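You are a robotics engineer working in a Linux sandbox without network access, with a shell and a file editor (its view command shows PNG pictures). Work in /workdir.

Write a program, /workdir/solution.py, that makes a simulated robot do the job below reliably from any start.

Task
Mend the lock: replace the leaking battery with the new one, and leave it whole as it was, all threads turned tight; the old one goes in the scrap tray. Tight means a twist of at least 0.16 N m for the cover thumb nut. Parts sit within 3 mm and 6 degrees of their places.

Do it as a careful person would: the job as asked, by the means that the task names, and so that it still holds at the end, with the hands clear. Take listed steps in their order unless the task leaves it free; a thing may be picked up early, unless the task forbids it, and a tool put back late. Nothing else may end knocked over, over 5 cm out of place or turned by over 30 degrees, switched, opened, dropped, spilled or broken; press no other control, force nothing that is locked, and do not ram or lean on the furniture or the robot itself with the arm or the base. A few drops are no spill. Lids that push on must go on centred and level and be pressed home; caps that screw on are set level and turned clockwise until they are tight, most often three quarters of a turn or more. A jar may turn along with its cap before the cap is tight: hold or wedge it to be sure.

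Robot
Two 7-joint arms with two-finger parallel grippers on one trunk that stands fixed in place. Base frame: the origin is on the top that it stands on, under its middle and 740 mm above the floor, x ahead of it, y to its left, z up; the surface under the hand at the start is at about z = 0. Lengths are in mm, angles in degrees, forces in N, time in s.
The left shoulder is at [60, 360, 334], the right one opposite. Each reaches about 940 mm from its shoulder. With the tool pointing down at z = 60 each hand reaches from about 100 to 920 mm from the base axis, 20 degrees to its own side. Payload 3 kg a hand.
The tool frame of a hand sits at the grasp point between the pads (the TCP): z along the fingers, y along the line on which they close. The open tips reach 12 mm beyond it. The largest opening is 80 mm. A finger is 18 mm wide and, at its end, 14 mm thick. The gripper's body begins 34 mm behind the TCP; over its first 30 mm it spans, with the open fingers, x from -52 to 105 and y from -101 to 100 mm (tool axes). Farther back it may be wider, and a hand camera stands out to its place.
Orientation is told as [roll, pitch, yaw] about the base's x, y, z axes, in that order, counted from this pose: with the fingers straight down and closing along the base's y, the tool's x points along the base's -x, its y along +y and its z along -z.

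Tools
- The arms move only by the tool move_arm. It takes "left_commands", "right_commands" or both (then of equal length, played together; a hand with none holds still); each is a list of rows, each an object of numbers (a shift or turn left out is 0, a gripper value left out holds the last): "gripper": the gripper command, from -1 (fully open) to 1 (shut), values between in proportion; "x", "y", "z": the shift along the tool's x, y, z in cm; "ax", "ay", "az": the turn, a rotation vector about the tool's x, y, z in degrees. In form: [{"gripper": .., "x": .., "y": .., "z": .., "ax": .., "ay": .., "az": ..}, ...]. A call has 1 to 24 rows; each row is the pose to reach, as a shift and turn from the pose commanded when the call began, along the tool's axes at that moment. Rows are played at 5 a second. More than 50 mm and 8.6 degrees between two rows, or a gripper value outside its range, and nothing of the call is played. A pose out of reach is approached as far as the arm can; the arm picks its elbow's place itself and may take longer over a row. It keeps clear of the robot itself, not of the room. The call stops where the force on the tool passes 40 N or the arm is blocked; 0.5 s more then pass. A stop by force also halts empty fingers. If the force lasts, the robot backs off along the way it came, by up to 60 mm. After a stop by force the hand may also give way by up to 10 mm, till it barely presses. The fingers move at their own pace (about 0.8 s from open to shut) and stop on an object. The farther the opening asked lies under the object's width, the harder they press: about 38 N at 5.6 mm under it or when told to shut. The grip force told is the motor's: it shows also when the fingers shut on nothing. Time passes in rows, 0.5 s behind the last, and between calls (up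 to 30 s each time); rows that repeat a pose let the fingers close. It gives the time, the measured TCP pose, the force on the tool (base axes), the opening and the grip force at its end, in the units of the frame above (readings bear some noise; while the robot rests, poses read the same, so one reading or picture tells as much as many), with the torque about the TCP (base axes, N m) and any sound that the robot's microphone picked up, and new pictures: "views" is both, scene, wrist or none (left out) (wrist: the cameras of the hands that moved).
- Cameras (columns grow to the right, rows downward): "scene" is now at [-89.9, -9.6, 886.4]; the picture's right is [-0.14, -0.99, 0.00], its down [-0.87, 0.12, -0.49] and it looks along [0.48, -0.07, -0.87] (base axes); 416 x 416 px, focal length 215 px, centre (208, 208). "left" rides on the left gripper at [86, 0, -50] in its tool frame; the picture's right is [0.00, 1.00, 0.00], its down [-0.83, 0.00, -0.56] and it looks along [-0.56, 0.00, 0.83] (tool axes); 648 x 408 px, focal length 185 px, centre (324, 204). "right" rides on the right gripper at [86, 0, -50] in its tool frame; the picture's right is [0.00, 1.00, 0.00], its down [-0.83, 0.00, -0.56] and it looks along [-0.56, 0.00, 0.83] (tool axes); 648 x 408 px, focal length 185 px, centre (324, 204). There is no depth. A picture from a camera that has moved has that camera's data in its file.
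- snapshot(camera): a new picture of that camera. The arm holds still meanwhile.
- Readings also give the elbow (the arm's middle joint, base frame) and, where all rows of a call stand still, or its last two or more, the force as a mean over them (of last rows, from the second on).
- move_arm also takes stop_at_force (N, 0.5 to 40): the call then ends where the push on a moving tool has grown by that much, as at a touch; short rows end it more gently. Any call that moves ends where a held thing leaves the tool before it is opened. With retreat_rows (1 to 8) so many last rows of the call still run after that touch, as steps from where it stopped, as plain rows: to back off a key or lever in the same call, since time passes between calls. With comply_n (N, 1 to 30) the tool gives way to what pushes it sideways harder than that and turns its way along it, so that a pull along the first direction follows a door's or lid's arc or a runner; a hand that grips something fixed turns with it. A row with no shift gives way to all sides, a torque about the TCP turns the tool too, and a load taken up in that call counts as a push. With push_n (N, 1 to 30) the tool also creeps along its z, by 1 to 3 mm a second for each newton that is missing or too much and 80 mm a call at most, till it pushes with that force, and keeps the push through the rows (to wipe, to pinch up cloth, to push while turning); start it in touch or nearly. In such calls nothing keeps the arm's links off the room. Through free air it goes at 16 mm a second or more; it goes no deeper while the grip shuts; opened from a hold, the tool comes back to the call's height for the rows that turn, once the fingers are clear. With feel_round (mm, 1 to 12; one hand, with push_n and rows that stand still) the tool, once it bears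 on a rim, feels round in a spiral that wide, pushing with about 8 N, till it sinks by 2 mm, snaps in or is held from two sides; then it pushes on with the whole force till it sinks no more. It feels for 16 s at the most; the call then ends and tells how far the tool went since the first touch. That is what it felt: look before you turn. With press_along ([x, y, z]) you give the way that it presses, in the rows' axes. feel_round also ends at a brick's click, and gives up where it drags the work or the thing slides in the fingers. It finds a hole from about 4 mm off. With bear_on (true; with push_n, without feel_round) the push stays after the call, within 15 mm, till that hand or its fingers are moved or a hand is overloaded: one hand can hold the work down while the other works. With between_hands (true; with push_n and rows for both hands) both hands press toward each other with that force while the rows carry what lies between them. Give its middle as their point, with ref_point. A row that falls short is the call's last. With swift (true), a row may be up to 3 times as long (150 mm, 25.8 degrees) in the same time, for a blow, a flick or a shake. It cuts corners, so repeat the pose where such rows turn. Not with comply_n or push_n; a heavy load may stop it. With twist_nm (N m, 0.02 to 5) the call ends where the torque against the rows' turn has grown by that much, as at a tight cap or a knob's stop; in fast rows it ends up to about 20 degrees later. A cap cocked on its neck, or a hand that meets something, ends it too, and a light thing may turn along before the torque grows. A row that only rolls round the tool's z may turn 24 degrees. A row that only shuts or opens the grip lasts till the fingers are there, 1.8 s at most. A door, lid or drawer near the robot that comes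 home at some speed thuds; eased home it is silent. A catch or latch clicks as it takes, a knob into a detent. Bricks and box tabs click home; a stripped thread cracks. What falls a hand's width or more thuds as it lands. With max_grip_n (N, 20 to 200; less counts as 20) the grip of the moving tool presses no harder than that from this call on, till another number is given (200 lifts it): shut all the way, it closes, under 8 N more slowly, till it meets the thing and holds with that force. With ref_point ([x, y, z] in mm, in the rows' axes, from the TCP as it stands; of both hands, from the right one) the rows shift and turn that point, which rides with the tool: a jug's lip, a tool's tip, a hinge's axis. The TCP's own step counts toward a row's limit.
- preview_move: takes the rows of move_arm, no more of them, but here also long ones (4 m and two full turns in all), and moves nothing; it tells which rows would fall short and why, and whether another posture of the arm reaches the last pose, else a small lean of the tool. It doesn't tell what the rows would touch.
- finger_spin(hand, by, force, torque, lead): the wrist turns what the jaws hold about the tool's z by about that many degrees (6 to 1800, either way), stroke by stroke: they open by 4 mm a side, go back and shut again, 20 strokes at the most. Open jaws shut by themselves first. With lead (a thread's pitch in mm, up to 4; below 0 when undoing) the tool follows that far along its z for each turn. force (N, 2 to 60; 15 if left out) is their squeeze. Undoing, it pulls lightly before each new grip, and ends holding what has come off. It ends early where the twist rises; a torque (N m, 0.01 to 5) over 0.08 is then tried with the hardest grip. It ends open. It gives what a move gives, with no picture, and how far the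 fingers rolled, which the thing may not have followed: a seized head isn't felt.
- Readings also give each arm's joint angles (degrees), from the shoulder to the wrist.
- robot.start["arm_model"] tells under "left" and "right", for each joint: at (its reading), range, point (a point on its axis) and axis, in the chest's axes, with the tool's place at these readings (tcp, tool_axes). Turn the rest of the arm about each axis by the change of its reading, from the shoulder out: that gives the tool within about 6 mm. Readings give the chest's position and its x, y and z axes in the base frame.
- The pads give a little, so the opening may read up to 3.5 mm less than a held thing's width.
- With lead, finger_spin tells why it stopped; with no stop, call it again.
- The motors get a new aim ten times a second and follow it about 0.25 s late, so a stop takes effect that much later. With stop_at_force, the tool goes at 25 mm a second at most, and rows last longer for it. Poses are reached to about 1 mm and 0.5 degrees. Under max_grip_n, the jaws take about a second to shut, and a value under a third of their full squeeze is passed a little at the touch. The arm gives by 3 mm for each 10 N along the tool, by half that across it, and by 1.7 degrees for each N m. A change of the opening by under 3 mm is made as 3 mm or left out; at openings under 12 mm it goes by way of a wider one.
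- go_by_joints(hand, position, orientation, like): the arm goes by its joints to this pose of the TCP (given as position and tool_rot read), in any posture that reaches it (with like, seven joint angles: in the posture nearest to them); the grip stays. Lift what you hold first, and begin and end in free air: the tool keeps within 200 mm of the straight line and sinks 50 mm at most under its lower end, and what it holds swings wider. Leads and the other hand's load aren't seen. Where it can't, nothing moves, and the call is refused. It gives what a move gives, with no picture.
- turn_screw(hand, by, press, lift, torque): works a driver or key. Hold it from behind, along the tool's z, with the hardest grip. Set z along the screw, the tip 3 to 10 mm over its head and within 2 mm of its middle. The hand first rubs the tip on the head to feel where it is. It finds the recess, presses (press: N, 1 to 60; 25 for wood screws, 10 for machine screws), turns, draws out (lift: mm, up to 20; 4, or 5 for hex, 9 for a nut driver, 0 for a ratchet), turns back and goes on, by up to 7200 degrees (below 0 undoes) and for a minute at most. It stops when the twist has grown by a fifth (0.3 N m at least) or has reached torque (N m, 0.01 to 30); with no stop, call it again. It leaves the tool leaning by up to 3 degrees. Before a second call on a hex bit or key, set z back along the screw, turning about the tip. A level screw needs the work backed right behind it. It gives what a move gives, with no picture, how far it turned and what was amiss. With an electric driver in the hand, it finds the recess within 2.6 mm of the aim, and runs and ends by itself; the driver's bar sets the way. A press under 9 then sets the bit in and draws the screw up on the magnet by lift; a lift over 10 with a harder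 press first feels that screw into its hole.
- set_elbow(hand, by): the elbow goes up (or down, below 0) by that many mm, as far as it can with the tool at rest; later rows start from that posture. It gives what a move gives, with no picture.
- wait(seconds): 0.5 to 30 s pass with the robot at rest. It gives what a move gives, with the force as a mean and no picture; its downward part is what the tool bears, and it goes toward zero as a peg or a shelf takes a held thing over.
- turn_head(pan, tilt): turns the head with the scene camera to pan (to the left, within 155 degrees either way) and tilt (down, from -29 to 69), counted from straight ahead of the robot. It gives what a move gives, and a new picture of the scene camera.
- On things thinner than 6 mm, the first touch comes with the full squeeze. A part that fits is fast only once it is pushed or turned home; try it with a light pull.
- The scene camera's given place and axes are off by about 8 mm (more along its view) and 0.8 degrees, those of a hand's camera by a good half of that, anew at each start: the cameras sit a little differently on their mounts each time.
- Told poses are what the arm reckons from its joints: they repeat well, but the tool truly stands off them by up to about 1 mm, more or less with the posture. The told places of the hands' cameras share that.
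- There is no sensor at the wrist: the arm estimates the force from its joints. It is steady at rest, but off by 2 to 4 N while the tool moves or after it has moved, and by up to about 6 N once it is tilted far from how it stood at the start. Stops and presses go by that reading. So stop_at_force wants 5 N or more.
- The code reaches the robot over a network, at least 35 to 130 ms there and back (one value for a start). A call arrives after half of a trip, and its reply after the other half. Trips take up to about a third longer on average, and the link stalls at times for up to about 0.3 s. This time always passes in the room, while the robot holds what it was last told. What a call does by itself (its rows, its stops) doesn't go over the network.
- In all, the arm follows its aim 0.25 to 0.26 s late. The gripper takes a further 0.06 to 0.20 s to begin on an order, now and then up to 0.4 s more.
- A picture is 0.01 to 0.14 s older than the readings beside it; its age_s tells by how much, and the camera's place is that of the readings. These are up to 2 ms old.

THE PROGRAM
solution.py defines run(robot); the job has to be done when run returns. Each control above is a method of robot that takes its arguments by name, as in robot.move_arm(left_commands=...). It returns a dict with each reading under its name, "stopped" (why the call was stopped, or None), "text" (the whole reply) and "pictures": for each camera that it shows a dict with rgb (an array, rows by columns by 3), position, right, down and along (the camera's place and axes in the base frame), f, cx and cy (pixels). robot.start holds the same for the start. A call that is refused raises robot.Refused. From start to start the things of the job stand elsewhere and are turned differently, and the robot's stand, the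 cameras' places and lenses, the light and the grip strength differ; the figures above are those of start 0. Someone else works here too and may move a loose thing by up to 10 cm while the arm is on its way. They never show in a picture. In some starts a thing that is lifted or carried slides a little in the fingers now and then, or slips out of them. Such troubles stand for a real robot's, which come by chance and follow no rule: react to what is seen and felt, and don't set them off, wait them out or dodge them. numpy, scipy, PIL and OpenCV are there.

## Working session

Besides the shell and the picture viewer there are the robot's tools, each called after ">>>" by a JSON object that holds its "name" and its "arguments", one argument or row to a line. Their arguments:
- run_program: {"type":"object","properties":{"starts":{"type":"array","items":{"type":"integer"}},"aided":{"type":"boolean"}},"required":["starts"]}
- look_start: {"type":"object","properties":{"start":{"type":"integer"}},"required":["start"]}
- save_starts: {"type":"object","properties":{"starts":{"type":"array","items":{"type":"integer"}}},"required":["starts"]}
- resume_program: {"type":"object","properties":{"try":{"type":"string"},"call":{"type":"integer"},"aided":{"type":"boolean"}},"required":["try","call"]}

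Start 0 reads:
t: 0.0
left_position: [644.6, 211.2, 314.5]
left_tool_rot: [0.0, 0.0, 0.0]
left_contact_force: [0.0, 0.0, 0.0]
left_moment: [0.0, 0.0, 0.0]
left_opening: 80.1
left_grasp_force: 0.1
left_joint angles: [9.7, 10.4, 4.9, 107.8, -1.0, 61.9, 14.9]
left_elbow: [194.8, 329.9, 630.0]
right_position: [523.2, -334.8, 287.2]
right_tool_rot: [0.0, 0.0, 0.0]
right_contact_force: [0.0, 0.0, 0.0]
right_moment: [0.0, 0.0, 0.0]
right_opening: 80.1
right_grasp_force: 0.1
right_joint angles: [0.2, -11.2, 2.8, 138.2, 0.7, 52.9, 2.6]
right_elbow: [80.0, -356.0, 660.1]
chest position: [-0.2, 0.0, 333.9]
chest axes: [[1.0, 0.0, 0.0], [0.0, 1.0, 0.0], [0.0, 0.0, 1.0]]
head pan, tilt: [-7.8, 60.9]
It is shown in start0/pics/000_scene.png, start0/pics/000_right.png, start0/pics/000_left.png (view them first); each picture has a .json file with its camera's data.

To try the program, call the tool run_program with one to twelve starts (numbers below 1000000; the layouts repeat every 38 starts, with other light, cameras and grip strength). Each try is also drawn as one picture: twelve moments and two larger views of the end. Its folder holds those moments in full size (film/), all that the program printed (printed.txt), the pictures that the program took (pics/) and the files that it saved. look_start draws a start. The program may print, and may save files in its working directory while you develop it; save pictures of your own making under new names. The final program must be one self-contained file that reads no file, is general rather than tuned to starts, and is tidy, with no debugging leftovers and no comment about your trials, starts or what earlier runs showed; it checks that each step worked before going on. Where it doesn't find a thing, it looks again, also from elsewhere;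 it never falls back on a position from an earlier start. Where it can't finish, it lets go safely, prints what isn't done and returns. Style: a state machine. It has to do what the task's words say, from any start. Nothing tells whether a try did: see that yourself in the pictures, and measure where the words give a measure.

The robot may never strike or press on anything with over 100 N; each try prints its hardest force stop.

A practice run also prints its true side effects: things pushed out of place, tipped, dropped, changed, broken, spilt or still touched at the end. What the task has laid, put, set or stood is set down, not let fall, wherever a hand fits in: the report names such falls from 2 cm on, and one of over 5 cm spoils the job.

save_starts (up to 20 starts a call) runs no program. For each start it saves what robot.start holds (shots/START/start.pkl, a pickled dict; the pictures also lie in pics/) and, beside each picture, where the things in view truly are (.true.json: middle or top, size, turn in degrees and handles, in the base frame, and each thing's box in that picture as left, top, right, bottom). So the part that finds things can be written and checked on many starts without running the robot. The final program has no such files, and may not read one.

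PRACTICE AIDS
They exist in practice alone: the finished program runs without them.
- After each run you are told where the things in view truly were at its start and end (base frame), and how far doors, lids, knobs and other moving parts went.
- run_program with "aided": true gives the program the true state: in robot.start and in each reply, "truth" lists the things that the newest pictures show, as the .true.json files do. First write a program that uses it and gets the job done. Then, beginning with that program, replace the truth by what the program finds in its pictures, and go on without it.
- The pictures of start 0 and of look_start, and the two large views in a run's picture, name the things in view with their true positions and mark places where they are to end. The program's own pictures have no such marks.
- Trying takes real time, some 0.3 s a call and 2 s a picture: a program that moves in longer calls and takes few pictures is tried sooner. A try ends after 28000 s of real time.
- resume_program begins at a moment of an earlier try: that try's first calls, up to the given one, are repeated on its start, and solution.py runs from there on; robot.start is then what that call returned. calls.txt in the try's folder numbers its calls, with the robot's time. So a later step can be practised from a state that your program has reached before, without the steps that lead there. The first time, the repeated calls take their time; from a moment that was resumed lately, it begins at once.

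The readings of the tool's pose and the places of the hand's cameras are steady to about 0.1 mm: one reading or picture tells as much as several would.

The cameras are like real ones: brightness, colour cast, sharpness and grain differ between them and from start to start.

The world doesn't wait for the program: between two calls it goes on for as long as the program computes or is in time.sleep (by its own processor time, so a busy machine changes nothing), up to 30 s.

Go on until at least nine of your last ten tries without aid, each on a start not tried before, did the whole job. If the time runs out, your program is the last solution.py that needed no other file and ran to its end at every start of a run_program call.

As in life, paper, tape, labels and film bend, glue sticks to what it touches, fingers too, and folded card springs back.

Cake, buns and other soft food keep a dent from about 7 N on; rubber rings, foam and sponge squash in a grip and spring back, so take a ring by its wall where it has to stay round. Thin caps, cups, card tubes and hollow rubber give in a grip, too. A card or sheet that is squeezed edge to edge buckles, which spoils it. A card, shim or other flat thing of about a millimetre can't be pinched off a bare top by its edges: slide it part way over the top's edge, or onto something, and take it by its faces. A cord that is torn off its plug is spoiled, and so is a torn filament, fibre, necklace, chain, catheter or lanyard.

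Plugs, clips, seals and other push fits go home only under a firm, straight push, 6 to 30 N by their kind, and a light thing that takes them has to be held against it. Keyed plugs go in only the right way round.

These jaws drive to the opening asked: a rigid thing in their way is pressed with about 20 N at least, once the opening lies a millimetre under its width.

```bash
cd /workdir; ls -laR . | head -50; cat start0/pics/*.json; nproc; free -g; python3 -c "import cv2, scipy, numpy; print(cv2.__version__, scipy.__version__, numpy.__version__)"
```

```text
.:
total 16
drwxr-xr-x  4 agent agent 4096 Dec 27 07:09 .
drwxr-xr-x 22 root  root  4096 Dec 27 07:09 ..
drwxr-xr-x  2 agent agent 4096 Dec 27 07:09 pics
drwxr-xr-x  3 agent agent 4096 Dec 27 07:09 start0

./pics:
total 8
drwxr-xr-x 2 agent agent 4096 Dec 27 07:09 .
drwxr-xr-x 4 agent agent 4096 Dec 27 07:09 ..

./start0:
total 12
drwxr-xr-x 3 agent agent 4096 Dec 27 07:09 .
drwxr-xr-x 4 agent agent 4096 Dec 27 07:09 ..
drwxr-xr-x 2 agent agent 4096 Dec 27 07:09 pics

./start0/pics:
total 928
drwxr-xr-x 2 agent agent   4096 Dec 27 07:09 .
drwxr-xr-x 3 agent agent   4096 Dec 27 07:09 ..
-rw-r--r-- 1 agent agent    193 Jan  1  1970 000_left.json
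-rw-r--r-- 1 agent agent 353572 Jan  1  1970 000_left.png
-rw-r--r-- 1 agent agent    194 Jan  1  1970 000_right.json
-rw-r--r-- 1 agent agent 350773 Jan  1  1970 000_right.png
-rw-r--r-- 1 agent agent    195 Jan  1  1970 000_scene.json
-rw-r--r-- 1 agent agent 217164 Jan  1  1970 000_scene.png
{"position": [558.5, 210.4, 365.0], "right": [-0.0007, 1.0, 0.0016], "down": [0.8275, -0.0003, 0.5615], "along": [0.5615, 0.0017, -0.8275], "f": 185.0, "cx": 324.0, "cy": 204.0, "age_s": 0.034}{"position": [436.9, -335.8, 337.3], "right": [-0.0003, 1.0, 0.0013], "down": [0.8275, -0.0005, 0.5614], "along": [0.5614, 0.0012, -0.8275], "f": 185.0, "cx": 324.0, "cy": 204.0, "age_s": 0.026}{"position": [-89.9, -9.6, 886.4], "right": [-0.1359, -0.9907, 0.0], "down": [-0.8655, 0.1187, -0.4867], "along": [0.4822, -0.0661, -0.8736], "f": 215.2, "cx": 208.0, "cy": 208.0, "age_s": 0.039}2
               total        used        free      shared  buff/cache   available
Mem:               3           0           3           0           0           3
Swap:              0           0           0
4.12.0 1.16.1 2.3.5
```

View /workdir/start0/pics/000_scene.png

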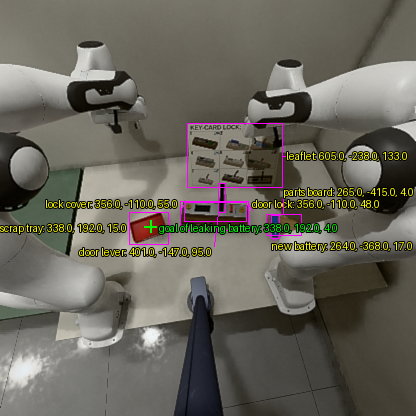

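View /workdir/start0/pics/000_right.png

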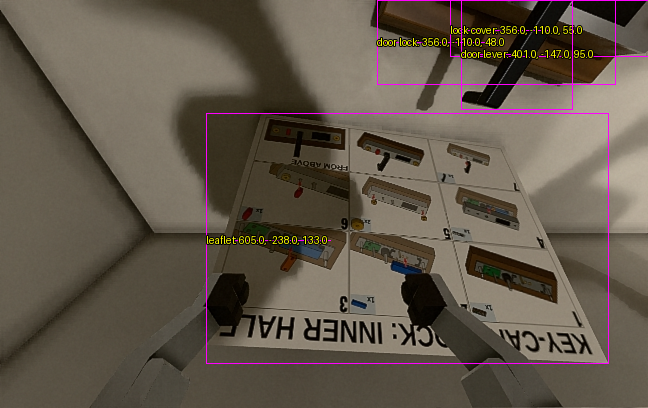

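View /workdir/start0/pics/000_left.png

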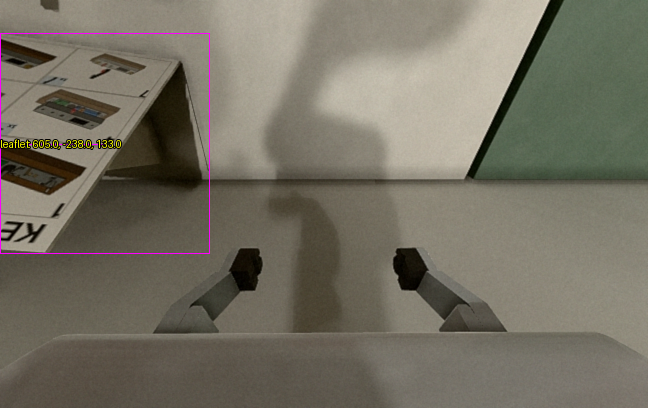

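>>> {"name": "save_starts", "arguments": {
  "starts": [0,1,2,3,4,5,6,7,8,9,10,11,12,13,14,15,16,17,18,19]
}}

```text
shots/0: start.pkl, pics/000_scene.true.json, pics/000_right.true.json, pics/000_left.true.json
shots/1: start.pkl, pics/000_scene.true.json, pics/000_right.true.json, pics/000_left.true.json
shots/2: start.pkl, pics/000_scene.true.json, pics/000_right.true.json, pics/000_left.true.json
shots/3: start.pkl, pics/000_scene.true.json, pics/000_right.true.json, pics/000_left.true.json
shots/4: start.pkl, pics/000_scene.true.json, pics/000_right.true.json, pics/000_left.true.json
shots/5: start.pkl, pics/000_scene.true.json, pics/000_right.true.json, pics/000_left.true.json
shots/6: start.pkl, pics/000_scene.true.json, pics/000_right.true.json, pics/000_left.true.json
shots/7: start.pkl, pics/000_scene.true.json, pics/000_right.true.json, pics/000_left.true.json
shots/8: start.pkl, pics/000_scene.true.json, pics/000_right.true.json, pics/000_left.true.json
shots/9: start.pkl, pics/000_scene.true.json, pics/000_right.true.json, pics/000_left.true.json
shots/10: start.pkl, pics/000_scene.true.json, pics/000_right.true.json, pics/000_left.true.json
shots/11: start.pkl, pics/000_scene.true.json, pics/000_right.true.json, pics/000_left.true.json
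shots/12: start.pkl, pics/000_scene.true.json, pics/000_right.true.json, pics/000_left.true.json
shots/13: start.pkl, pics/000_scene.true.json, pics/000_right.true.json, pics/000_left.true.json
shots/14: start.pkl, pics/000_scene.true.json, pics/000_right.true.json, pics/000_left.true.json
shots/15: start.pkl, pics/000_scene.true.json, pics/000_right.true.json, pics/000_left.true.json
shots/16: start.pkl, pics/000_scene.true.json, pics/000_right.true.json, pics/000_left.true.json
shots/17: start.pkl, pics/000_scene.true.json, pics/000_right.true.json, pics/000_left.true.json
shots/18: start.pkl, pics/000_scene.true.json, pics/000_right.true.json, pics/000_left.true.json
shots/19: start.pkl, pics/000_scene.true.json, pics/000_right.true.json, pics/000_left.true.json
```

>>> {"name": "look_start", "arguments": {
  "start": 1
}}

```text
t: 0.0
left_position: [628.2, 213.7, 283.8]
left_tool_rot: [0.0, 0.1, 0.0]
left_contact_force: [0.0, 0.0, 0.0]
left_moment: [0.0, 0.0, 0.0]
left_opening: 80.0
left_grasp_force: 0.0
left_joint angles: [9.6, 9.4, 5.0, 113.9, -1.0, 56.8, 15.1]
left_elbow: [190.0, 331.0, 632.1]
right_position: [484.8, -295.7, 336.9]
right_tool_rot: [0.0, 0.0, 0.0]
right_contact_force: [0.0, 0.0, 0.0]
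right_moment: [0.0, 0.0, 0.0]
right_opening: 80.0
right_grasp_force: 0.0
right_joint angles: [3.8, -20.6, 4.5, 139.7, 1.8, 60.8, 7.1]
right_elbow: [24.9, -355.8, 659.0]
chest position: [-0.0, 0.1, 334.2]
chest axes: [[1.0, 0.0, 0.0], [0.0, 1.0, 0.0], [0.0, 0.0, 1.0]]
head pan, tilt: [-11.0, 63.2]
pictures: runs/002_start1/pics/000_scene.png, runs/002_start1/pics/000_right.png, runs/002_start1/pics/000_left.png
```

```bash
cd /workdir; ls; cat shots/0/pics/000_scene.true.json; echo; python3 -c "
import pickle
d=pickle.load(open('shots/0/start.pkl','rb'))
for k,v in d.items():
    if k=='pictures':
        for c,p in v.items(): print(c,{a:(b.shape if a=='rgb' else b) for a,b in p.items()})
    else: print(k,':',v)
"
```

```text
pics
runs
shots
start0
{"time_s": 0.0, "things": [{"name": "door lock", "centre": [356.0, -110.0, 48.0], "size": [300.0, 110.0, 96.0], "yaw": -103.0, "tilt": 0, "foot_top_z": [0.0, 96.0], "box": [180, 201, 248, 230]}, {"name": "new battery", "centre": [264.0, -368.0, 17.0], "size": [105.0, 30.0, 17.0], "yaw": -15.0, "tilt": 0, "foot_top_z": [8.0, 25.0], "box": [271, 215, 279, 238]}, {"name": "lock cover", "centre": [356.0, -110.0, 55.0], "size": [270.0, 58.0, 36.0], "yaw": -103.0, "tilt": 0, "foot_top_z": [37.0, 73.0], "box": [184, 202, 246, 221]}, {"name": "door lever", "centre": [401.0, -147.0, 95.0], "size": [23.0, 126.0, 42.0], "yaw": -103.0, "tilt": 0, "foot_top_z": [74.0, 116.0], "box": [218, 183, 225, 212]}, {"name": "lock scrap", "top": [338.0, 192.0, 4.0], "size": [144.0, 94.0], "yaw": -77.0}, {"name": "leaflet", "centre": [605.0, -238.0, 133.0], "size": [420.0, 193.0, 265.0], "yaw": -97.0, "tilt": 0, "foot_top_z": [0.0, 265.0], "box": [187, 123, 282, 187]}, {"name": "parts board", "centre": [265.0, -415.0, 4.0], "size": [150.0, 90.0, 8.0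], "yaw": -110.0, "tilt": 0, "foot_top_z": [0.0, 8.0], "box": [266, 214, 301, 235]}, {"name": "scrap tray", "centre": [338.0, 192.0, 15.0], "size": [150.0, 100.0, 30.0], "yaw": -77.0, "tilt": 0, "foot_top_z": [0.0, 30.0], "box": [129, 212, 168, 244]}]}
stopped : None
text : t: 0.0
left_position: [644.6, 211.2, 314.5]
left_tool_rot: [0.0, 0.0, 0.0]
left_contact_force: [0.0, 0.0, 0.0]
left_moment: [0.0, 0.0, 0.0]
left_opening: 80.1
left_grasp_force: 0.1
left_joint angles: [9.7, 10.4, 4.9, 107.8, -1.0, 61.9, 14.9]
left_elbow: [194.8, 329.9, 630.0]
right_position: [523.2, -334.8, 287.2]
right_tool_rot: [0.0, 0.0, 0.0]
right_contact_force: [0.0, 0.0, 0.0]
right_moment: [0.0, 0.0, 0.0]
right_opening: 80.1
right_grasp_force: 0.1
right_joint angles: [0.2, -11.2, 2.8, 138.2, 0.7, 52.9, 2.6]
right_elbow: [80.0, -356.0, 660.1]
chest position: [-0.2, 0.0, 333.9]
chest axes: [[1.0, 0.0, 0.0], [0.0, 1.0, 0.0], [0.0, 0.0, 1.0]]
head pan, tilt: [-7.8, 60.9]
t : 0.0
left_position : [644.6, 211.2, 314.5]
left_tool_rot : [0.0, 0.0, 0.0]
left_contact_force : [0.0, 0.0, 0.0]
left_moment : [0.0, 0.0, 0.0]
left_opening : 80.1
left_grasp_force : 0.1
left_joint angles : [9.7, 10.4, 4.9, 107.8, -1.0, 61.9, 14.9]
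left_elbow : [194.8, 329.9, 630.0]
right_position : [523.2, -334.8, 287.2]
right_tool_rot : [0.0, 0.0, 0.0]
right_contact_force : [0.0, 0.0, 0.0]
right_moment : [0.0, 0.0, 0.0]
right_opening : 80.1
right_grasp_force : 0.1
right_joint angles : [0.2, -11.2, 2.8, 138.2, 0.7, 52.9, 2.6]
right_elbow : [80.0, -356.0, 660.1]
chest position : [-0.2, 0.0, 333.9]
chest axes : [[1.0, 0.0, 0.0], [0.0, 1.0, 0.0], [0.0, 0.0, 1.0]]
head pan, tilt : [-7.8, 60.9]
scene {'position': array([-89.9,  -9.6, 886.4]), 'right': array([-0.1359, -0.9907,  0.    ]), 'down': array([-0.8655,  0.1187, -0.4867]), 'along': array([ 0.4822, -0.0661, -0.8736]), 'f': 215.2, 'cx': 208.0, 'cy': 208.0, 'age_s': 0.039, 'rgb': (416, 416, 3)}
right {'position': array([ 436.9, -335.8,  337.3]), 'right': array([-3.0e-04,  1.0e+00,  1.3e-03]), 'down': array([ 8.275e-01, -5.000e-04,  5.614e-01]), 'along': array([ 0.5614,  0.0012, -0.8275]), 'f': 185.0, 'cx': 324.0, 'cy': 204.0, 'age_s': 0.026, 'rgb': (408, 648, 3)}
left {'position': array([558.5, 210.4, 365. ]), 'right': array([-7.0e-04,  1.0e+00,  1.6e-03]), 'down': array([ 8.275e-01, -3.000e-04,  5.615e-01]), 'along': array([ 0.5615,  0.0017, -0.8275]), 'f': 185.0, 'cx': 324.0, 'cy': 204.0, 'age_s': 0.034, 'rgb': (408, 648, 3)}
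arm_model : {'left': {'at': [9.67, 10.36, 4.9, 107.84, -0.98, 61.87, 14.95], 'range': [[-164.0, 164.0], [-99.0, 99.0], [-164.0, 164.0], [6.0, 174.0], [-164.0, 164.0], [-33.0, 179.0], [-209.0, 119.0]], 'point': [[60.0, 360.0, 0.0], [60.0, 360.0, 0.0], [116.0, 350.5, 310.9], [194.5, 329.9, 296.1], [559.6, 233.9, 187.6], [559.6, 233.9, 187.6], [644.6, 211.2, 80.5]], 'axis': [[0.0, 0.0, -1.0], [0.1679, 0.9858, 0.0], [-0.1773, 0.0302, -0.9837], [0.2501, 0.9681, -0.0153], [-0.8518, 0.2275, 0.472], [0.258, 0.9662, -0.0002], [0.0006, 0.0, 1.0]], 'slides': [False, False, False, False, False, False, False], 'tcp': [644.5, 211.2, -19.5], 'tool_axes': [[-1.0, 0.0, 0.0006], [0.0, 1.0, 0.0], [-0.0006, 0.0, -1.0]]}, 'right': {'at': [0.24, -11.16, 2.81, 138.23, 0.68, 52.95, 2.58], 'range': [[-164.0, 164.0], [-99.0, 99.0], [-164.0, 164.0], [6.0, 174.0], [-164.0, 164.0], [-33.0, 179.0], [-209.0, 119.0]], 'point': [[60.0, -360.0, 0.0], [60.0, -360.0, 0.0], [-1.1, -360.3, 310.1], [79.7, -355.9, 326.0], [435.3, -338.8, 160.3], [435.3, -338.8, 160.3], [523.2, -334.8, 53.2]], 'axis': [[0.0, 0.0, 1.0], [-0.0042, 1.0, 0.0], [-0.1935, -0.0008, 0.9811], [-0.0523, 0.9986, -0.0095], [0.7969, 0.036, -0.603], [-0.0451, 0.999, 0.0], [-0.0006, 0.0, -1.0]], 'slides': [False, False, False, False, False, False, False], 'tcp': [523.1, -334.8, -46.8], 'tool_axes': [[-1.0, 0.0, 0.0006], [0.0, 1.0, 0.0], [-0.0006, 0.0, -1.0]]}}
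```

View /workdir/runs/002_start1/pics/000_scene.png

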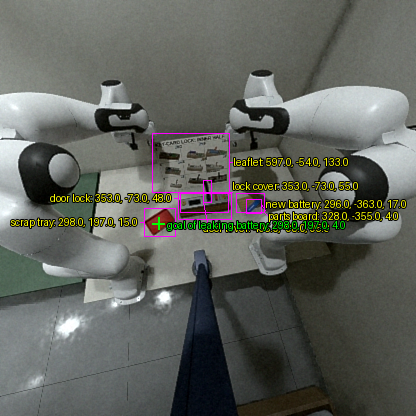

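View /workdir/runs/002_start1/pics/000_right.png

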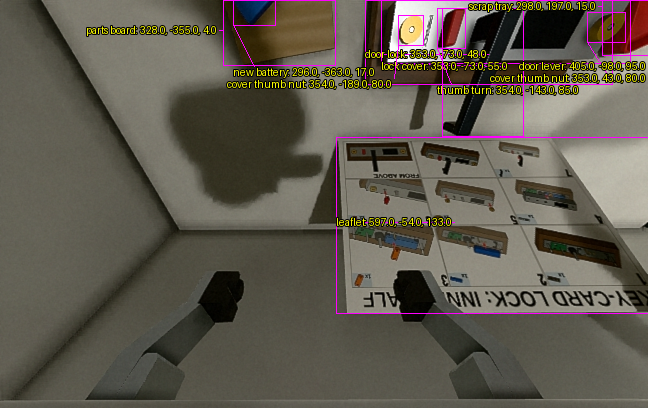

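>>> {"name": "save_starts", "arguments": {
  "starts": [20,21,22,23,24,25,26,27,28,29,30,31,32,33,34,35,36,37]
}}

```text
shots/20: start.pkl, pics/000_scene.true.json, pics/000_right.true.json, pics/000_left.true.json
shots/21: start.pkl, pics/000_scene.true.json, pics/000_right.true.json, pics/000_left.true.json
shots/22: start.pkl, pics/000_scene.true.json, pics/000_right.true.json, pics/000_left.true.json
shots/23: start.pkl, pics/000_scene.true.json, pics/000_right.true.json, pics/000_left.true.json
shots/24: start.pkl, pics/000_scene.true.json, pics/000_right.true.json, pics/000_left.true.json
shots/25: start.pkl, pics/000_scene.true.json, pics/000_right.true.json, pics/000_left.true.json
shots/26: start.pkl, pics/000_scene.true.json, pics/000_right.true.json, pics/000_left.true.json
shots/27: start.pkl, pics/000_scene.true.json, pics/000_right.true.json, pics/000_left.true.json
shots/28: start.pkl, pics/000_scene.true.json, pics/000_right.true.json, pics/000_left.true.json
shots/29: start.pkl, pics/000_scene.true.json, pics/000_right.true.json, pics/000_left.true.json
shots/30: start.pkl, pics/000_scene.true.json, pics/000_right.true.json, pics/000_left.true.json
shots/31: start.pkl, pics/000_scene.true.json, pics/000_right.true.json, pics/000_left.true.json
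shots/32: start.pkl, pics/000_scene.true.json, pics/000_right.true.json, pics/000_left.true.json
shots/33: start.pkl, pics/000_scene.true.json, pics/000_right.true.json, pics/000_left.true.json
shots/34: start.pkl, pics/000_scene.true.json, pics/000_right.true.json, pics/000_left.true.json
shots/35: start.pkl, pics/000_scene.true.json, pics/000_right.true.json, pics/000_left.true.json
shots/36: start.pkl, pics/000_scene.true.json, pics/000_right.true.json, pics/000_left.true.json
shots/37: start.pkl, pics/000_scene.true.json, pics/000_right.true.json, pics/000_left.true.json
```

```bash
cd /workdir; cat > tab.py <<'E'
import json,glob,pickle
names=set()
for s in range(38):
    T={}
    for c in ('scene','left','right'):
        for t in json.load(open(f'shots/{s}/pics/000_{c}.true.json'))['things']:
            T[(t['name'],tuple(t.get('centre',t.get('top'))))]=t
    d=pickle.load(open(f'shots/{s}/start.pkl','rb'))
    print('START',s,d['left_position'],d['right_position'],d['head pan, tilt'],d['chest position'],d['scene']['f'] if 'scene' in d else d['pictures'])
    for k,t in sorted(T.items()):
        if t['name']=='lock scrap': continue
        print('   ',t['name'],t.get('centre'),t['size'],t['yaw'],t.get('foot_top_z'),{a:b for a,b in t.items() if a not in('name','centre','size','yaw','tilt','foot_top_z','box')} or '')
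E
python3 tab.py | sed 's/\.0//g' | head -150
```

```text
START 0 [644.6, 211.2, 314.5] [523.2, -334.8, 287.2] [-7.8, 60.9] [-0.2, 0, 333.9] {'scene': {'position': array([-89.9,  -9.6, 886.4]), 'right': array([-0.1359, -0.9907,  0.    ]), 'down': array([-0.8655,  0.1187, -0.4867]), 'along': array([ 0.4822, -0661, -0.8736]), 'f': 215.2, 'cx': 208, 'cy': 208, 'age_s': 039, 'rgb': array([[[120, 116, 106],
        [120, 117, 107],
        [121, 118, 108],
        ...,
        [104, 101,  91],
        [103, 101,  91],
        [104, 102,  91]],

       [[119, 115, 106],
        [120, 116, 106],
        [120, 116, 106],
        ...,
        [104, 101,  90],
        [103, 101,  89],
        [102, 100,  89]],

       [[120, 116, 106],
        [120, 117, 106],
        [120, 116, 106],
        ...,
        [103, 100,  89],
        [103,  99,  88],
        [103, 100,  89]],

       ...,

       [[132, 131, 127],
        [133, 132, 127],
        [132, 131, 127],
        ...,
        [ 67,  63,  52],
        [ 67,  64,  52],
        [ 69,  65,  54]],

       [[132, 131, 127],
        [132, 131, 126],
        [131, 131, 126],
        ...,
        [ 69,  65,  53],
        [ 69,  65,  54],
        [ 69,  65,  54]],

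       [[130, 130, 125],
        [131, 131, 127],
        [130, 129, 126],
        ...,
        [ 69,  66,  53],
        [ 69,  65,  55],
        [ 67,  64,  53]]], shape=(416, 416, 3), dtype=uint8)}, 'right': {'position': array([ 436.9, -335.8,  337.3]), 'right': array([-3e-04,  1e+00,  1.3e-03]), 'down': array([ 8.275e-01, -500e-04,  5.614e-01]), 'along': array([ 0.5614,  0012, -0.8275]), 'f': 185, 'cx': 324, 'cy': 204, 'age_s': 026, 'rgb': array([[[120, 111,  97],
        [117, 109,  96],
        [113, 105,  91],
        ...,
        [  4,   0,   0],
        [ 29,  25,  16],
        [105,  97,  89]],

       [[125, 118, 104],
        [121, 113,  99],
        [118, 111,  96],
        ...,
        [ 16,  13,   5],
        [ 71,  66,  57],
        [101,  91,  82]],

       [[118, 112,  98],
        [115, 108,  93],
        [114, 105,  91],
        ...,
        [ 56,  52,  43],
        [ 98,  92,  82],
        [ 95,  88,  77]],

       ...,

       [[ 87,  81,  68],
        [ 89,  83,  69],
        [ 90,  82,  69],
        ...,
        [ 98,  90,  75],
        [ 99,  91,  76],
        [101,  92,  78]],

       [[ 89,  82,  69],
        [ 90,  82,  69],
        [ 90,  82,  70],
        ...,
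        [ 96,  88,  72],
        [ 97,  89,  73],
        [ 99,  90,  76]],

       [[ 89,  84,  70],
        [ 88,  81,  69],
        [ 90,  82,  70],
        ...,
        [133, 123, 110],
        [138, 128, 114],
        [143, 133, 118]]], shape=(408, 648, 3), dtype=uint8)}, 'left': {'position': array([558.5, 210.4, 365. ]), 'right': array([-7e-04,  1e+00,  1.6e-03]), 'down': array([ 8.275e-01, -300e-04,  5.615e-01]), 'along': array([ 0.5615,  0017, -0.8275]), 'f': 185, 'cx': 324, 'cy': 204, 'age_s': 034, 'rgb': array([[[143, 135, 121],
        [143, 136, 121],
        [137, 132, 119],
        ...,
        [ 97, 117,  95],
        [101, 118,  96],
        [101, 115,  93]],

       [[145, 140, 125],
        [144, 137, 122],
        [143, 136, 122],
        ...,
        [ 99, 117,  95],
        [ 94, 111,  90],
        [ 96, 111,  91]],

       [[143, 138, 124],
        [143, 138, 123],
        [140, 133, 118],
        ...,
        [ 99, 117,  95],
        [ 97, 113,  91],
        [ 99, 115,  94]],

       ...,

       [[ 85,  78,  69],
        [ 85,  79,  70],
        [ 88,  82,  73],
        ...,
        [125, 120, 109],
        [125, 120, 109],
        [125, 121, 110]],

       [[ 83,  77,  67],
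        [ 86,  81,  70],
        [ 90,  83,  74],
        ...,
        [123, 116, 106],
        [125, 118, 107],
        [126, 120, 109]],

       [[ 85,  79,  67],
        [ 88,  82,  70],
        [ 90,  83,  73],
        ...,
        [122, 116, 107],
        [125, 118, 106],
        [124, 118, 107]]], shape=(408, 648, 3), dtype=uint8)}}
    door lever [401, -147, 95] [23, 126, 42] -103 [74, 116] 
    door lock [356, -110, 48] [300, 110, 96] -103 [0, 96] 
    leaflet [605, -238, 133] [420, 193, 265] -97 [0, 265] 
    lock cover [356, -110, 55] [270, 58, 36] -103 [37, 73] 
    new battery [264, -368, 17] [105, 30, 17] -15 [8, 25] Traceback (most recent call last):
  File "/workdir/tab.py", line 9, in <module>
    print('START',s,d['left_position'],d['right_position'],d['head pan, tilt'],d['chest position'],d['scene']['f'] if 'scene' in d else d['pictures'])
    ~~~~~^^^^^^^^^^^^^^^^^^^^^^^^^^^^^^^^^^^^^^^^^^^^^^^^^^^^^^^^^^^^^^^^^^^^^^^^^^^^^^^^^^^^^^^^^^^^^^^^^^^^^^^^^^^^^^^^^^^^^^^^^^^^^^^^^^^^^^^^^^^^^
BrokenPipeError: [Errno 32] Broken pipe
```

```bash
cd /workdir; cat > tab.py <<'E'
import json,glob,pickle
sizes={}
for s in range(38):
    T={}
    for c in ('scene','left','right'):
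        for t in json.load(open(f'shots/{s}/pics/000_{c}.true.json'))['things']:
            T[t['name']]=t
            sizes.setdefault(t['name'],set()).add((tuple(t['size']),tuple(t.get('foot_top_z',()))))
    d=pickle.load(open(f'shots/{s}/start.pkl','rb'))
    def f(n):
        if n not in T: return n+' -'
        t=T[n]; return '%s %d,%d/%d'%(n.split()[-1][:4],t['centre'][0],t['centre'][1],t['yaw'])
    print(s,*[f(n) for n in ('door lock','door lever','new battery','parts board','scrap tray','leaflet')],sep=' | ')
for k,v in sizes.items(): print(k,v)
E
python3 tab.py
```

```text
0 | lock 356,-110/-103 | leve 401,-147/-103 | batt 264,-368/-15 | boar 265,-415/-110 | tray 338,192/-77 | leaf 605,-238/-97
1 | lock 353,-73/-90 | leve 405,-98/-90 | batt 296,-363/-56 | boar 328,-355/-82 | tray 298,197/-62 | leaf 597,-54/-90
2 | lock 266,-70/-134 | leve 285,-124/-134 | batt 263,-371/29 | boar 283,-327/-121 | tray 268,229/-74 | leaf 535,-187/-91
3 | lock 271,-90/-140 | leve 285,-146/-140 | batt 322,-431/97 | boar 340,-363/-86 | tray 340,191/-67 | leaf 580,-114/-91
4 | lock 296,-113/-92 | leve 347,-141/-92 | batt 267,-433/4 | boar 281,-387/-79 | tray 307,170/-98 | leaf 572,-121/-93
5 | lock 248,-140/-98 | leve 295,-173/-98 | batt 293,-424/111 | boar 284,-475/-88 | tray 319,145/-59 | leaf 575,-74/-103
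6 | lock 289,-100/-39 | leve 341,-76/-39 | batt 314,-455/155 | boar 341,-372/-115 | tray 310,178/-117 | leaf 582,-110/-87
7 | lock 172,-108/-101 | leve 218,-143/-101 | batt 259,-384/164 | boar 253,-422/-70 | tray 329,209/-101 | leaf 531,-82/-82
8 | lock 206,-90/-118 | leve 239,-137/-118 | batt 316,-383/167 | boar 303,-352/-89 | tray 306,178/-68 | leaf 615,15/-91
9 | lock 342,-101/-67 | leve 400,-104/-67 | batt 258,-439/-98 | boar 276,-393/-70 | scrap tray - | leaf 617,-131/-85
10 | lock 257,-106/-126 | leve 283,-158/-126 | batt 234,-412/6 | boar 263,-416/-112 | tray 320,186/-58 | leaf 536,-6/-93
11 | lock 241,-53/-132 | leve 262,-107/-132 | batt 275,-409/173 | boar 255,-348/-60 | tray 260,208/-85 | leaf 604,-178/-96
12 | lock 210,-120/-118 | leve 243,-167/-118 | batt 229,-364/67 | boar 273,-372/-92 | tray 243,160/-120 | leaf 545,-34/-101
13 | lock 178,-126/-92 | leve 228,-154/-92 | batt 303,-433/-87 | parts board - | scrap tray - | leaf 609,-98/-89
14 | lock 285,8/-107 | leve 327,-32/-107 | batt 296,-342/-134 | boar 250,-302/-111 | tray 255,303/-100 | leaf 547,-7/-93
15 | lock 211,-94/-89 | leve 263,-119/-89 | batt 241,-368/86 | boar 273,-434/-115 | tray 322,203/-90 | leaf 570,11/-73
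16 | lock 140,-92/-99 | leve 187,-126/-99 | batt 242,-405/39 | boar 276,-422/-98 | tray 334,83/-103 | leaf 590,-210/-97
17 | lock 206,-102/-57 | leve 263,-96/-57 | batt 315,-344/-67 | boar 263,-360/-97 | tray 297,187/-96 | leaf 566,-46/-93
18 | lock 378,-133/-82 | leve 433,-151/-82 | batt 242,-459/151 | parts board - | tray 273,151/-58 | leaf 627,-103/-90
19 | lock 205,-121/-100 | leve 252,-156/-100 | batt 276,-413/47 | boar 254,-401/-103 | tray 306,173/-78 | leaf 542,-231/-85
20 | lock 388,-124/-103 | leve 432,-161/-103 | batt 273,-380/-74 | boar 269,-411/-110 | scrap tray - | leaf 618,-84/-91
21 | lock 266,-117/-112 | leve 304,-161/-112 | batt 312,-358/-180 | boar 283,-413/-104 | scrap tray - | leaf 518,-76/-92
22 | lock 258,-2/-112 | leve 296,-45/-112 | batt 230,-317/71 | parts board - | tray 256,293/-68 | leaf 543,40/-88
23 | lock 255,-131/-97 | leve 303,-163/-97 | batt 325,-346/-145 | boar 288,-395/-63 | scrap tray - | leaf 563,-46/-77
24 | lock 139,-57/-99 | leve 185,-91/-99 | batt 251,-297/-5 | boar 251,-341/-126 | tray 345,111/145 | leaf 592,-64/-87
25 | lock 198,-105/-114 | leve 235,-150/-114 | batt 298,-386/90 | boar 313,-414/-83 | tray 348,188/-73 | leaf 580,-85/-83
26 | lock 179,-120/-99 | leve 226,-153/-99 | batt 312,-425/160 | boar 312,-383/-100 | tray 347,164/-127 | leaf 557,-221/-77
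27 | lock 270,-102/-57 | leve 328,-95/-57 | batt 302,-347/44 | boar 325,-371/-59 | tray 345,207/-69 | leaf 591,-150/-102
28 | lock 242,-94/-94 | leve 292,-123/-94 | batt 261,-431/164 | boar 231,-370/-114 | tray 237,177/-109 | leaf 550,-123/-88
29 | lock 294,-61/-112 | leve 332,-105/-112 | batt 287,-290/87 | boar 224,-330/-119 | tray 264,210/-78 | leaf 577,-186/-91
30 | lock 262,-101/-92 | leve 313,-128/-92 | batt 249,-414/-162 | boar 239,-380/-116 | tray 348,186/-58 | leaf 529,-240/-97
31 | lock 228,-105/-51 | leve 284,-93/-51 | batt 251,-456/-31 | boar 311,-399/-104 | tray 345,171/-119 | leaf 546,-171/-81
32 | lock 232,-104/-54 | leve 289,-95/-54 | batt 315,-356/171 | boar 279,-390/-90 | tray 249,151/-98 | leaf 574,-118/-102
33 | lock 282,-101/-129 | leve 306,-154/-129 | batt 304,-443/-174 | boar 330,-361/-95 | scrap tray - | leaf 608,-177/-95
34 | lock 290,-121/-125 | leve 317,-172/-125 | batt 276,-367/1 | boar 344,-387/-62 | tray 315,160/-68 | leaf 571,-156/-90
35 | lock 273,-104/-92 | leve 324,-132/-92 | batt 339,-428/79 | boar 319,-398/-111 | tray 328,164/-106 | leaf 555,-145/-81
36 | lock 231,-171/-73 | leve 288,-181/-73 | batt 246,-502/-32 | boar 247,-473/-98 | tray 282,108/-81 | leaf 539,-272/-90
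37 | lock 311,-65/-125 | leve 338,-115/-125 | batt 298,-304/88 | parts board - | tray 305,225/-81 | leaf 594,-41/-81
door lock {((300.0, 110.0, 96.0), (0.0, 96.0))}
new battery {((105.0, 30.0, 17.0), (0.0, 32.0)), ((105.0, 30.0, 17.0), (-1.0, 29.0)), ((105.0, 30.0, 17.0), (0.0, 29.0)), ((105.0, 30.0, 17.0), (-1.0, 26.0)), ((105.0, 30.0, 17.0), (8.0, 25.0)), ((105.0, 30.0, 17.0), (0.0, 31.0)), ((105.0, 30.0, 17.0), (-1.0, 32.0))}
lock cover {((270.0, 58.0, 36.0), (37.0, 73.0))}
door lever {((23.0, 126.0, 42.0), (74.0, 116.0))}
lock scrap {((144.0, 94.0), ())}
leaflet {((420.0, 193.0, 265.0), (0.0, 265.0))}
parts board {((150.0, 90.0, 8.0), (0.0, 8.0))}
scrap tray {((150.0, 100.0, 30.0), (0.0, 30.0))}
cover thumb nut {((25.0, 25.0, 14.0), (73.0, 87.0))}
thumb turn {((13.0, 32.0, 22.0), (74.0, 96.0))}
```

```bash
cd /workdir; mkdir -p v; cat > mont.py <<'E'
import pickle,cv2,numpy as np
ims=[]
for s in range(38):
    d=pickle.load(open(f'shots/{s}/start.pkl','rb'))
    im=d['pictures']['scene']['rgb'][100:280,90:330]
    im=cv2.resize(im,None,fx=1.6,fy=1.6,interpolation=cv2.INTER_CUBIC)
    cv2.putText(im,str(s),(3,15),0,0.5,(255,255,0),1)
    ims.append(im)
ims+= [ims[0]*0]*2
for k in range(2):
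    cv2.imwrite(f'v/m{k}.png',np.vstack([np.hstack(ims[k*20+r*4:k*20+r*4+4]) for r in range(5)])[...,::-1])
E
python3 mont.py
```

```text
(no output)
```

View /workdir/v/m0.png

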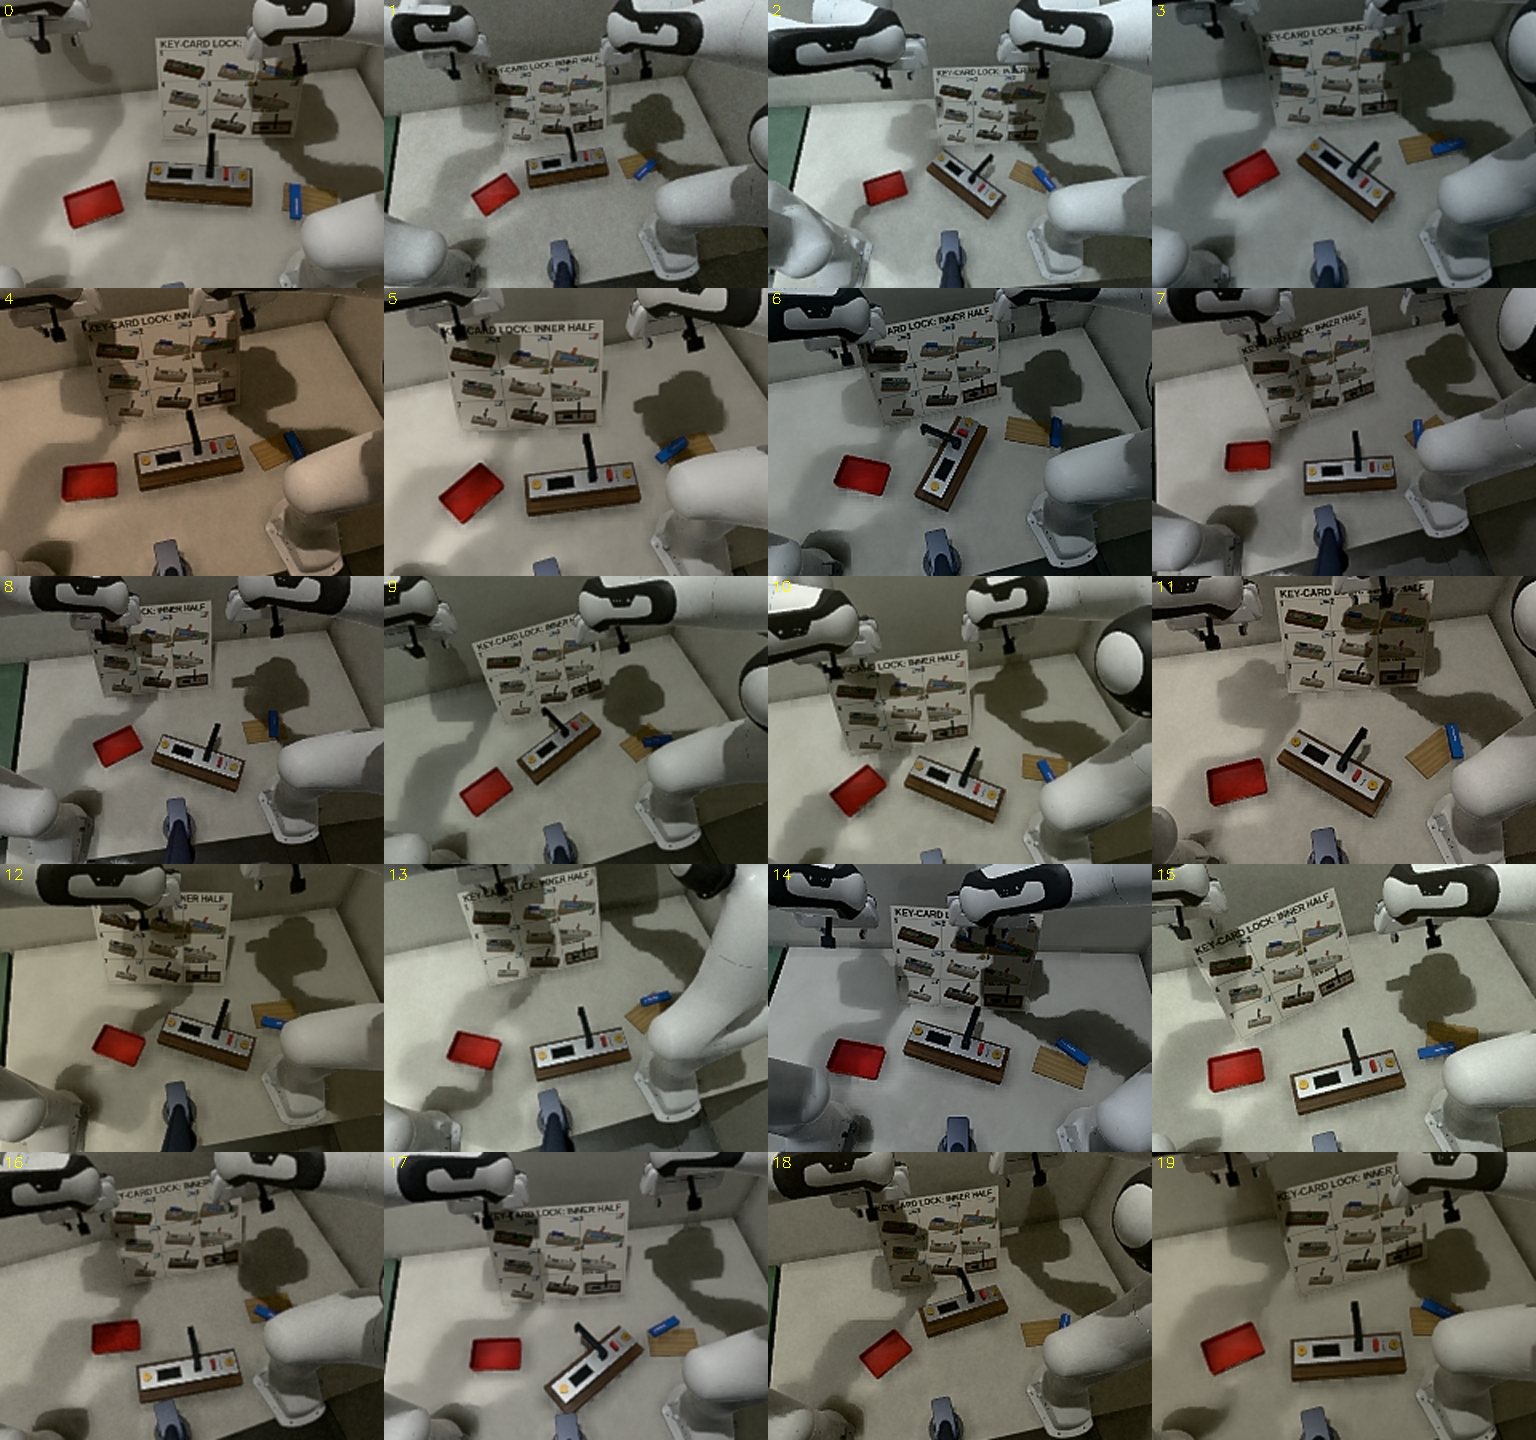

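```bash
cd /workdir; cat > lib0.py <<'E'
import numpy as np, pickle, cv2
from scipy.spatial.transform import Rotation as Rot
R0=np.diag([-1.,1.,-1.])
def rot_of(rpy): return Rot.from_euler('xyz',rpy,degrees=True).as_matrix()@R0
def rpy_of(R): return Rot.from_matrix(R@R0).as_euler('xyz',degrees=True)
def Rz(a): return Rot.from_euler('z',a,degrees=True).as_matrix()
class Bot:
    def __init__(s,robot):
        s.r=robot; s.last=robot.start; s.n=0
    def pose(s,h='right'):
        return np.array(s.last[h+'_position'],float),rot_of(s.last[h+'_tool_rot'])
    def call(s,name,**kw):
        r=getattr(s.r,name)(**kw)
        if 'right_position' in r: s.last=r
        return r
    def show(s,tag='',h='right'):
        r=s.last
        print(tag,'t',r['t'],r[h+'_position'],r[h+'_tool_rot'],'F',r[h+'_contact_force'],'M',r[h+'_moment'],'op',r[h+'_opening'],r[h+'_grasp_force'],'J',r[h+'_joint angles'],'STOP' if r['stopped'] else '',r['stopped'] or '')
    def move(s,p,R=None,h='right',grip=None,step=40,astep=8,**kw):
        while True:
            p0,Rc=s.pose(h)
            if R is None: R=Rc
            d=Rc.T@(np.array(p,float)-p0); w=Rot.from_matrix(Rc.T@R).as_rotvec(degrees=True)
            n=int(max(1,np.ceil(np.linalg.norm(d)/step),np.ceil(np.linalg.norm(w)/astep)))
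            rows=[]
            for i in range(1,min(n,24)+1):
                f=i/n
                row=dict(x=d[0]*f/10,y=d[1]*f/10,z=d[2]*f/10,ax=w[0]*f,ay=w[1]*f,az=w[2]*f)
                if grip is not None: row['gripper']=grip
                rows.append({k:float(v) for k,v in row.items()})
            r=s.call('move_arm',**{h+'_commands':rows},**kw)
            if n<=24 or r['stopped']: return r
    def grip(s,mm,h='right',**kw):
        return s.call('move_arm',**{h+'_commands':[{'gripper':float(np.clip(1-mm/40,-1,1))}]},**kw)
    def snap(s,name,h='right'):
        r=s.r.snapshot(camera=h)
        p=r['pictures'][h]
        pickle.dump((p,{k:v for k,v in s.last.items() if k!='pictures'},r.get('truth')),open(name+'.pkl','wb'))
        cv2.imwrite(name+'.png',p['rgb'][...,::-1])
        return r
E
cat > mk.sh <<'E'
#!/bin/bash
cat lib0.py $1 > solution.py
E
chmod +x mk.sh
cat > e1.py <<'E'
def run(robot):
    b=Bot(robot)
    print(robot.start.get('truth'))
    r=b.move([400,-230,330],rot_of([0,-25,-7])); print(r['text']); print(r.keys())
    r=b.snap('leaf0'); print(r['text'], r.keys())
    u=np.array([np.cos(np.radians(-7)),np.sin(np.radians(-7)),0]); v=np.array([-u[1],u[0],0])
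    c=np.array([605,-238,0.])
    k=1
    for z,dx in((290,-80),(225,-115),(160,-140)):
        for dy in (-135,0,135):
            b.move(c+u*dx+v*dy+[0,0,z],rot_of([0,-10,-7])); b.show()
            b.snap('leaf%d'%k); k+=1
    b.move([420,-150,250],rot_of([0,0,-13]))
    for i,(p,rp) in enumerate([([356,-110,220],[0,0,-13]),([300,-110,200],[0,30,-13]),([345,-160,140],[0,0,-13]),([370,-40,130],[0,0,-13]),([356,-110,160],[0,0,77]),([356,-160,150],[0,0,-103])]):
        b.move(p,rot_of(rp)); b.show(); r=b.snap('lock%d'%i)
    print(r['truth'])
E
./mk.sh e1.py
```

```text
(no output)
```

>>> {"name": "run_program", "arguments": {
  "starts": [0],
  "aided": true
}}

```text
start 0: the program ran to its end; ended at 32 s after 33 calls; force stops 0; side effects: none; picture: runs/004_start0/film.png
truly, at the start (base frame, mm): door lock middle [356.0, -110.0, 48.0], turned -103.0 degrees; new battery middle [264.0, -368.0, 17.0], turned -15.0 degrees; lock cover middle [356.0, -110.0, 55.0], turned -103.0 degrees; door lever middle [401.0, -147.0, 95.0], turned -103.0 degrees; lock scrap top [338.0, 192.0, 4.0], turned -77.0 degrees; leaflet middle [605.0, -238.0, 133.0], turned -97.0 degrees; parts board middle [265.0, -415.0, 4.0], turned -110.0 degrees; scrap tray middle [338.0, 192.0, 15.0], turned -77.0 degrees
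truly, at the end (base frame, mm): door lock middle [356.0, -110.0, 48.0], turned -103.0 degrees; new battery middle [264.0, -368.0, 17.0], turned -15.0 degrees; lock cover middle [356.0, -110.0, 55.0], turned -103.0 degrees; cover thumb nut middle [331.0, -223.0, 80.0], turned -103.0 degrees; thumb turn middle [341.0, -178.0, 85.0], turned -103.0 degrees; door lever middle [401.0, -147.0, 95.0], turned -103.0 degrees; lock scrap top [338.0, 192.0, 4.0], turned -77.0 degrees; leaflet middle [605.0, -238.0, 133.0], turned -97.0 degrees; parts board middle [265.0, -415.0, 4.0], turned -110.0 degrees; scrap tray middle [338.0, 192.0, 15.0], turned -77.0 degrees
.7, -2.5, 1.4] M [0.21, 0.05, 0.09] op 80.1 0.0 J [1.3, -3.9, 17.8, 156.3, -10.9, 18.9, 36.4]  
 t 16.7 [482.0, -87.6, 159.9] [0.0, -10.0, -6.9] F [1.6, -2.1, -0.6] M [0.34, 0.18, 0.05] op 80.1 0.1 J [8.7, 7.3, 23.7, 141.4, -21.8, 25.7, 58.2]  
 t 19.4 [356.0, -110.3, 220.3] [-0.3, 0.1, -13.1] F [1.7, 1.4, -0.1] M [0.0, 0.14, 0.14] op 80.1 0.0 J [14.2, -19.5, 27.4, 155.7, 12.9, 42.8, 43.7]  
 t 20.9 [300.0, -110.0, 200.9] [0.0, 29.8, -12.7] F [0.5, 1.2, 0.1] M [0.04, -0.06, 0.02] op 80.1 0.2 J [17.2, -11.3, 19.0, 150.7, 28.3, 64.3, 29.9]  
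 t 22.3 [344.7, -160.6, 139.5] [0.1, 0.6, -13.3] F [1.3, 1.1, -0.3] M [-0.19, 0.04, 0.16] op 80.1 0.0 J [12.4, -11.5, 25.4, 165.2, 12.5, 26.0, 39.3]  
 t 23.8 [369.9, -40.1, 129.1] [-0.6, -0.1, -12.9] F [0.2, 0.5, 0.6] M [-0.08, 0.04, 0.04] op 80.1 0.0 J [13.1, 6.2, 31.8, 147.6, -7.9, 27.8, 64.6]  
 t 26.9 [355.3, -110.2, 159.6] [-0.2, -0.3, 77.3] F [1.8, -0.7, -0.4] M [0.01, 0.01, 0.06] op 80.1 0.1 J [14.7, -9.3, 27.1, 158.5, 8.6, 29.7, -43.2]  
 t 32.3 [355.9, -159.7, 149.7] [-0.2, 0.1, -103.1] F [2.0, -0.4, 1.1] M [0.17, 0.27, -0.11] op 80.1 0.1 J [72.3, -14.4, -42.9, 163.2, -20.0, 28.9, -208.9]  
[{'name': 'door lock', 'centre': [356.0, -110.0, 48.0], 'size': [300.0, 110.0, 96.0], 'yaw': -103.0, 'tilt': 0, 'foot_top_z': [0.0, 96.0]}, {'name': 'new battery', 'centre': [264.0, -368.0, 17.0], 'size': [105.0, 30.0, 17.0], 'yaw': -15.0, 'tilt': 0, 'foot_top_z': [8.0, 25.0]}, {'name': 'lock cover', 'centre': [356.0, -110.0, 55.0], 'size': [270.0, 58.0, 36.0], 'yaw': -103.0, 'tilt': 0, 'foot_top_z': [37.0, 73.0]}, {'name': 'cover thumb nut', 'centre': [331.0, -223.0, 80.0], 'size': [25.0, 25.0, 14.0], 'yaw': -103.0, 'tilt': 0, 'foot_top_z': [73.0, 87.0]}, {'name': 'thumb turn', 'centre': [341.0, -178.0, 85.0], 'size': [13.0, 32.0, 22.0], 'yaw': -103.0, 'tilt': 0, 'foot_top_z': [74.0, 96.0]}, {'name': 'door lever', 'centre': [401.0, -147.0, 95.0], 'size': [23.0, 126.0, 42.0], 'yaw': -103.0, 'tilt': 0, 'foot_top_z': [74.0, 116.0]}, {'name': 'lock scrap', 'top': [338.0, 192.0, 4.0], 'size': [144.0, 94.0], 'yaw': -77.0}, {'name': 'leaflet', 'centre': [605.0, -238.0, 133.0], 'size': [420.0, 193.0, 265.0], 'yaw': -97.0, 'tilt': 0, 'foot_top_z': [0.0, 265.0]}, {'name': 'parts board', 'centre': [265.0, -415.0, 4.0], 'size': [150.0, 90.0, 8.0], 'yaw': -110.0, 'tilt': 0, 'foot_top_z':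 [0.0, 8.0]}, {'name': 'scrap tray', 'centre': [338.0, 192.0, 15.0], 'size': [150.0, 100.0, 30.0], 'yaw': -77.0, 'tilt': 0, 'foot_top_z': [0.0, 30.0]}]
```

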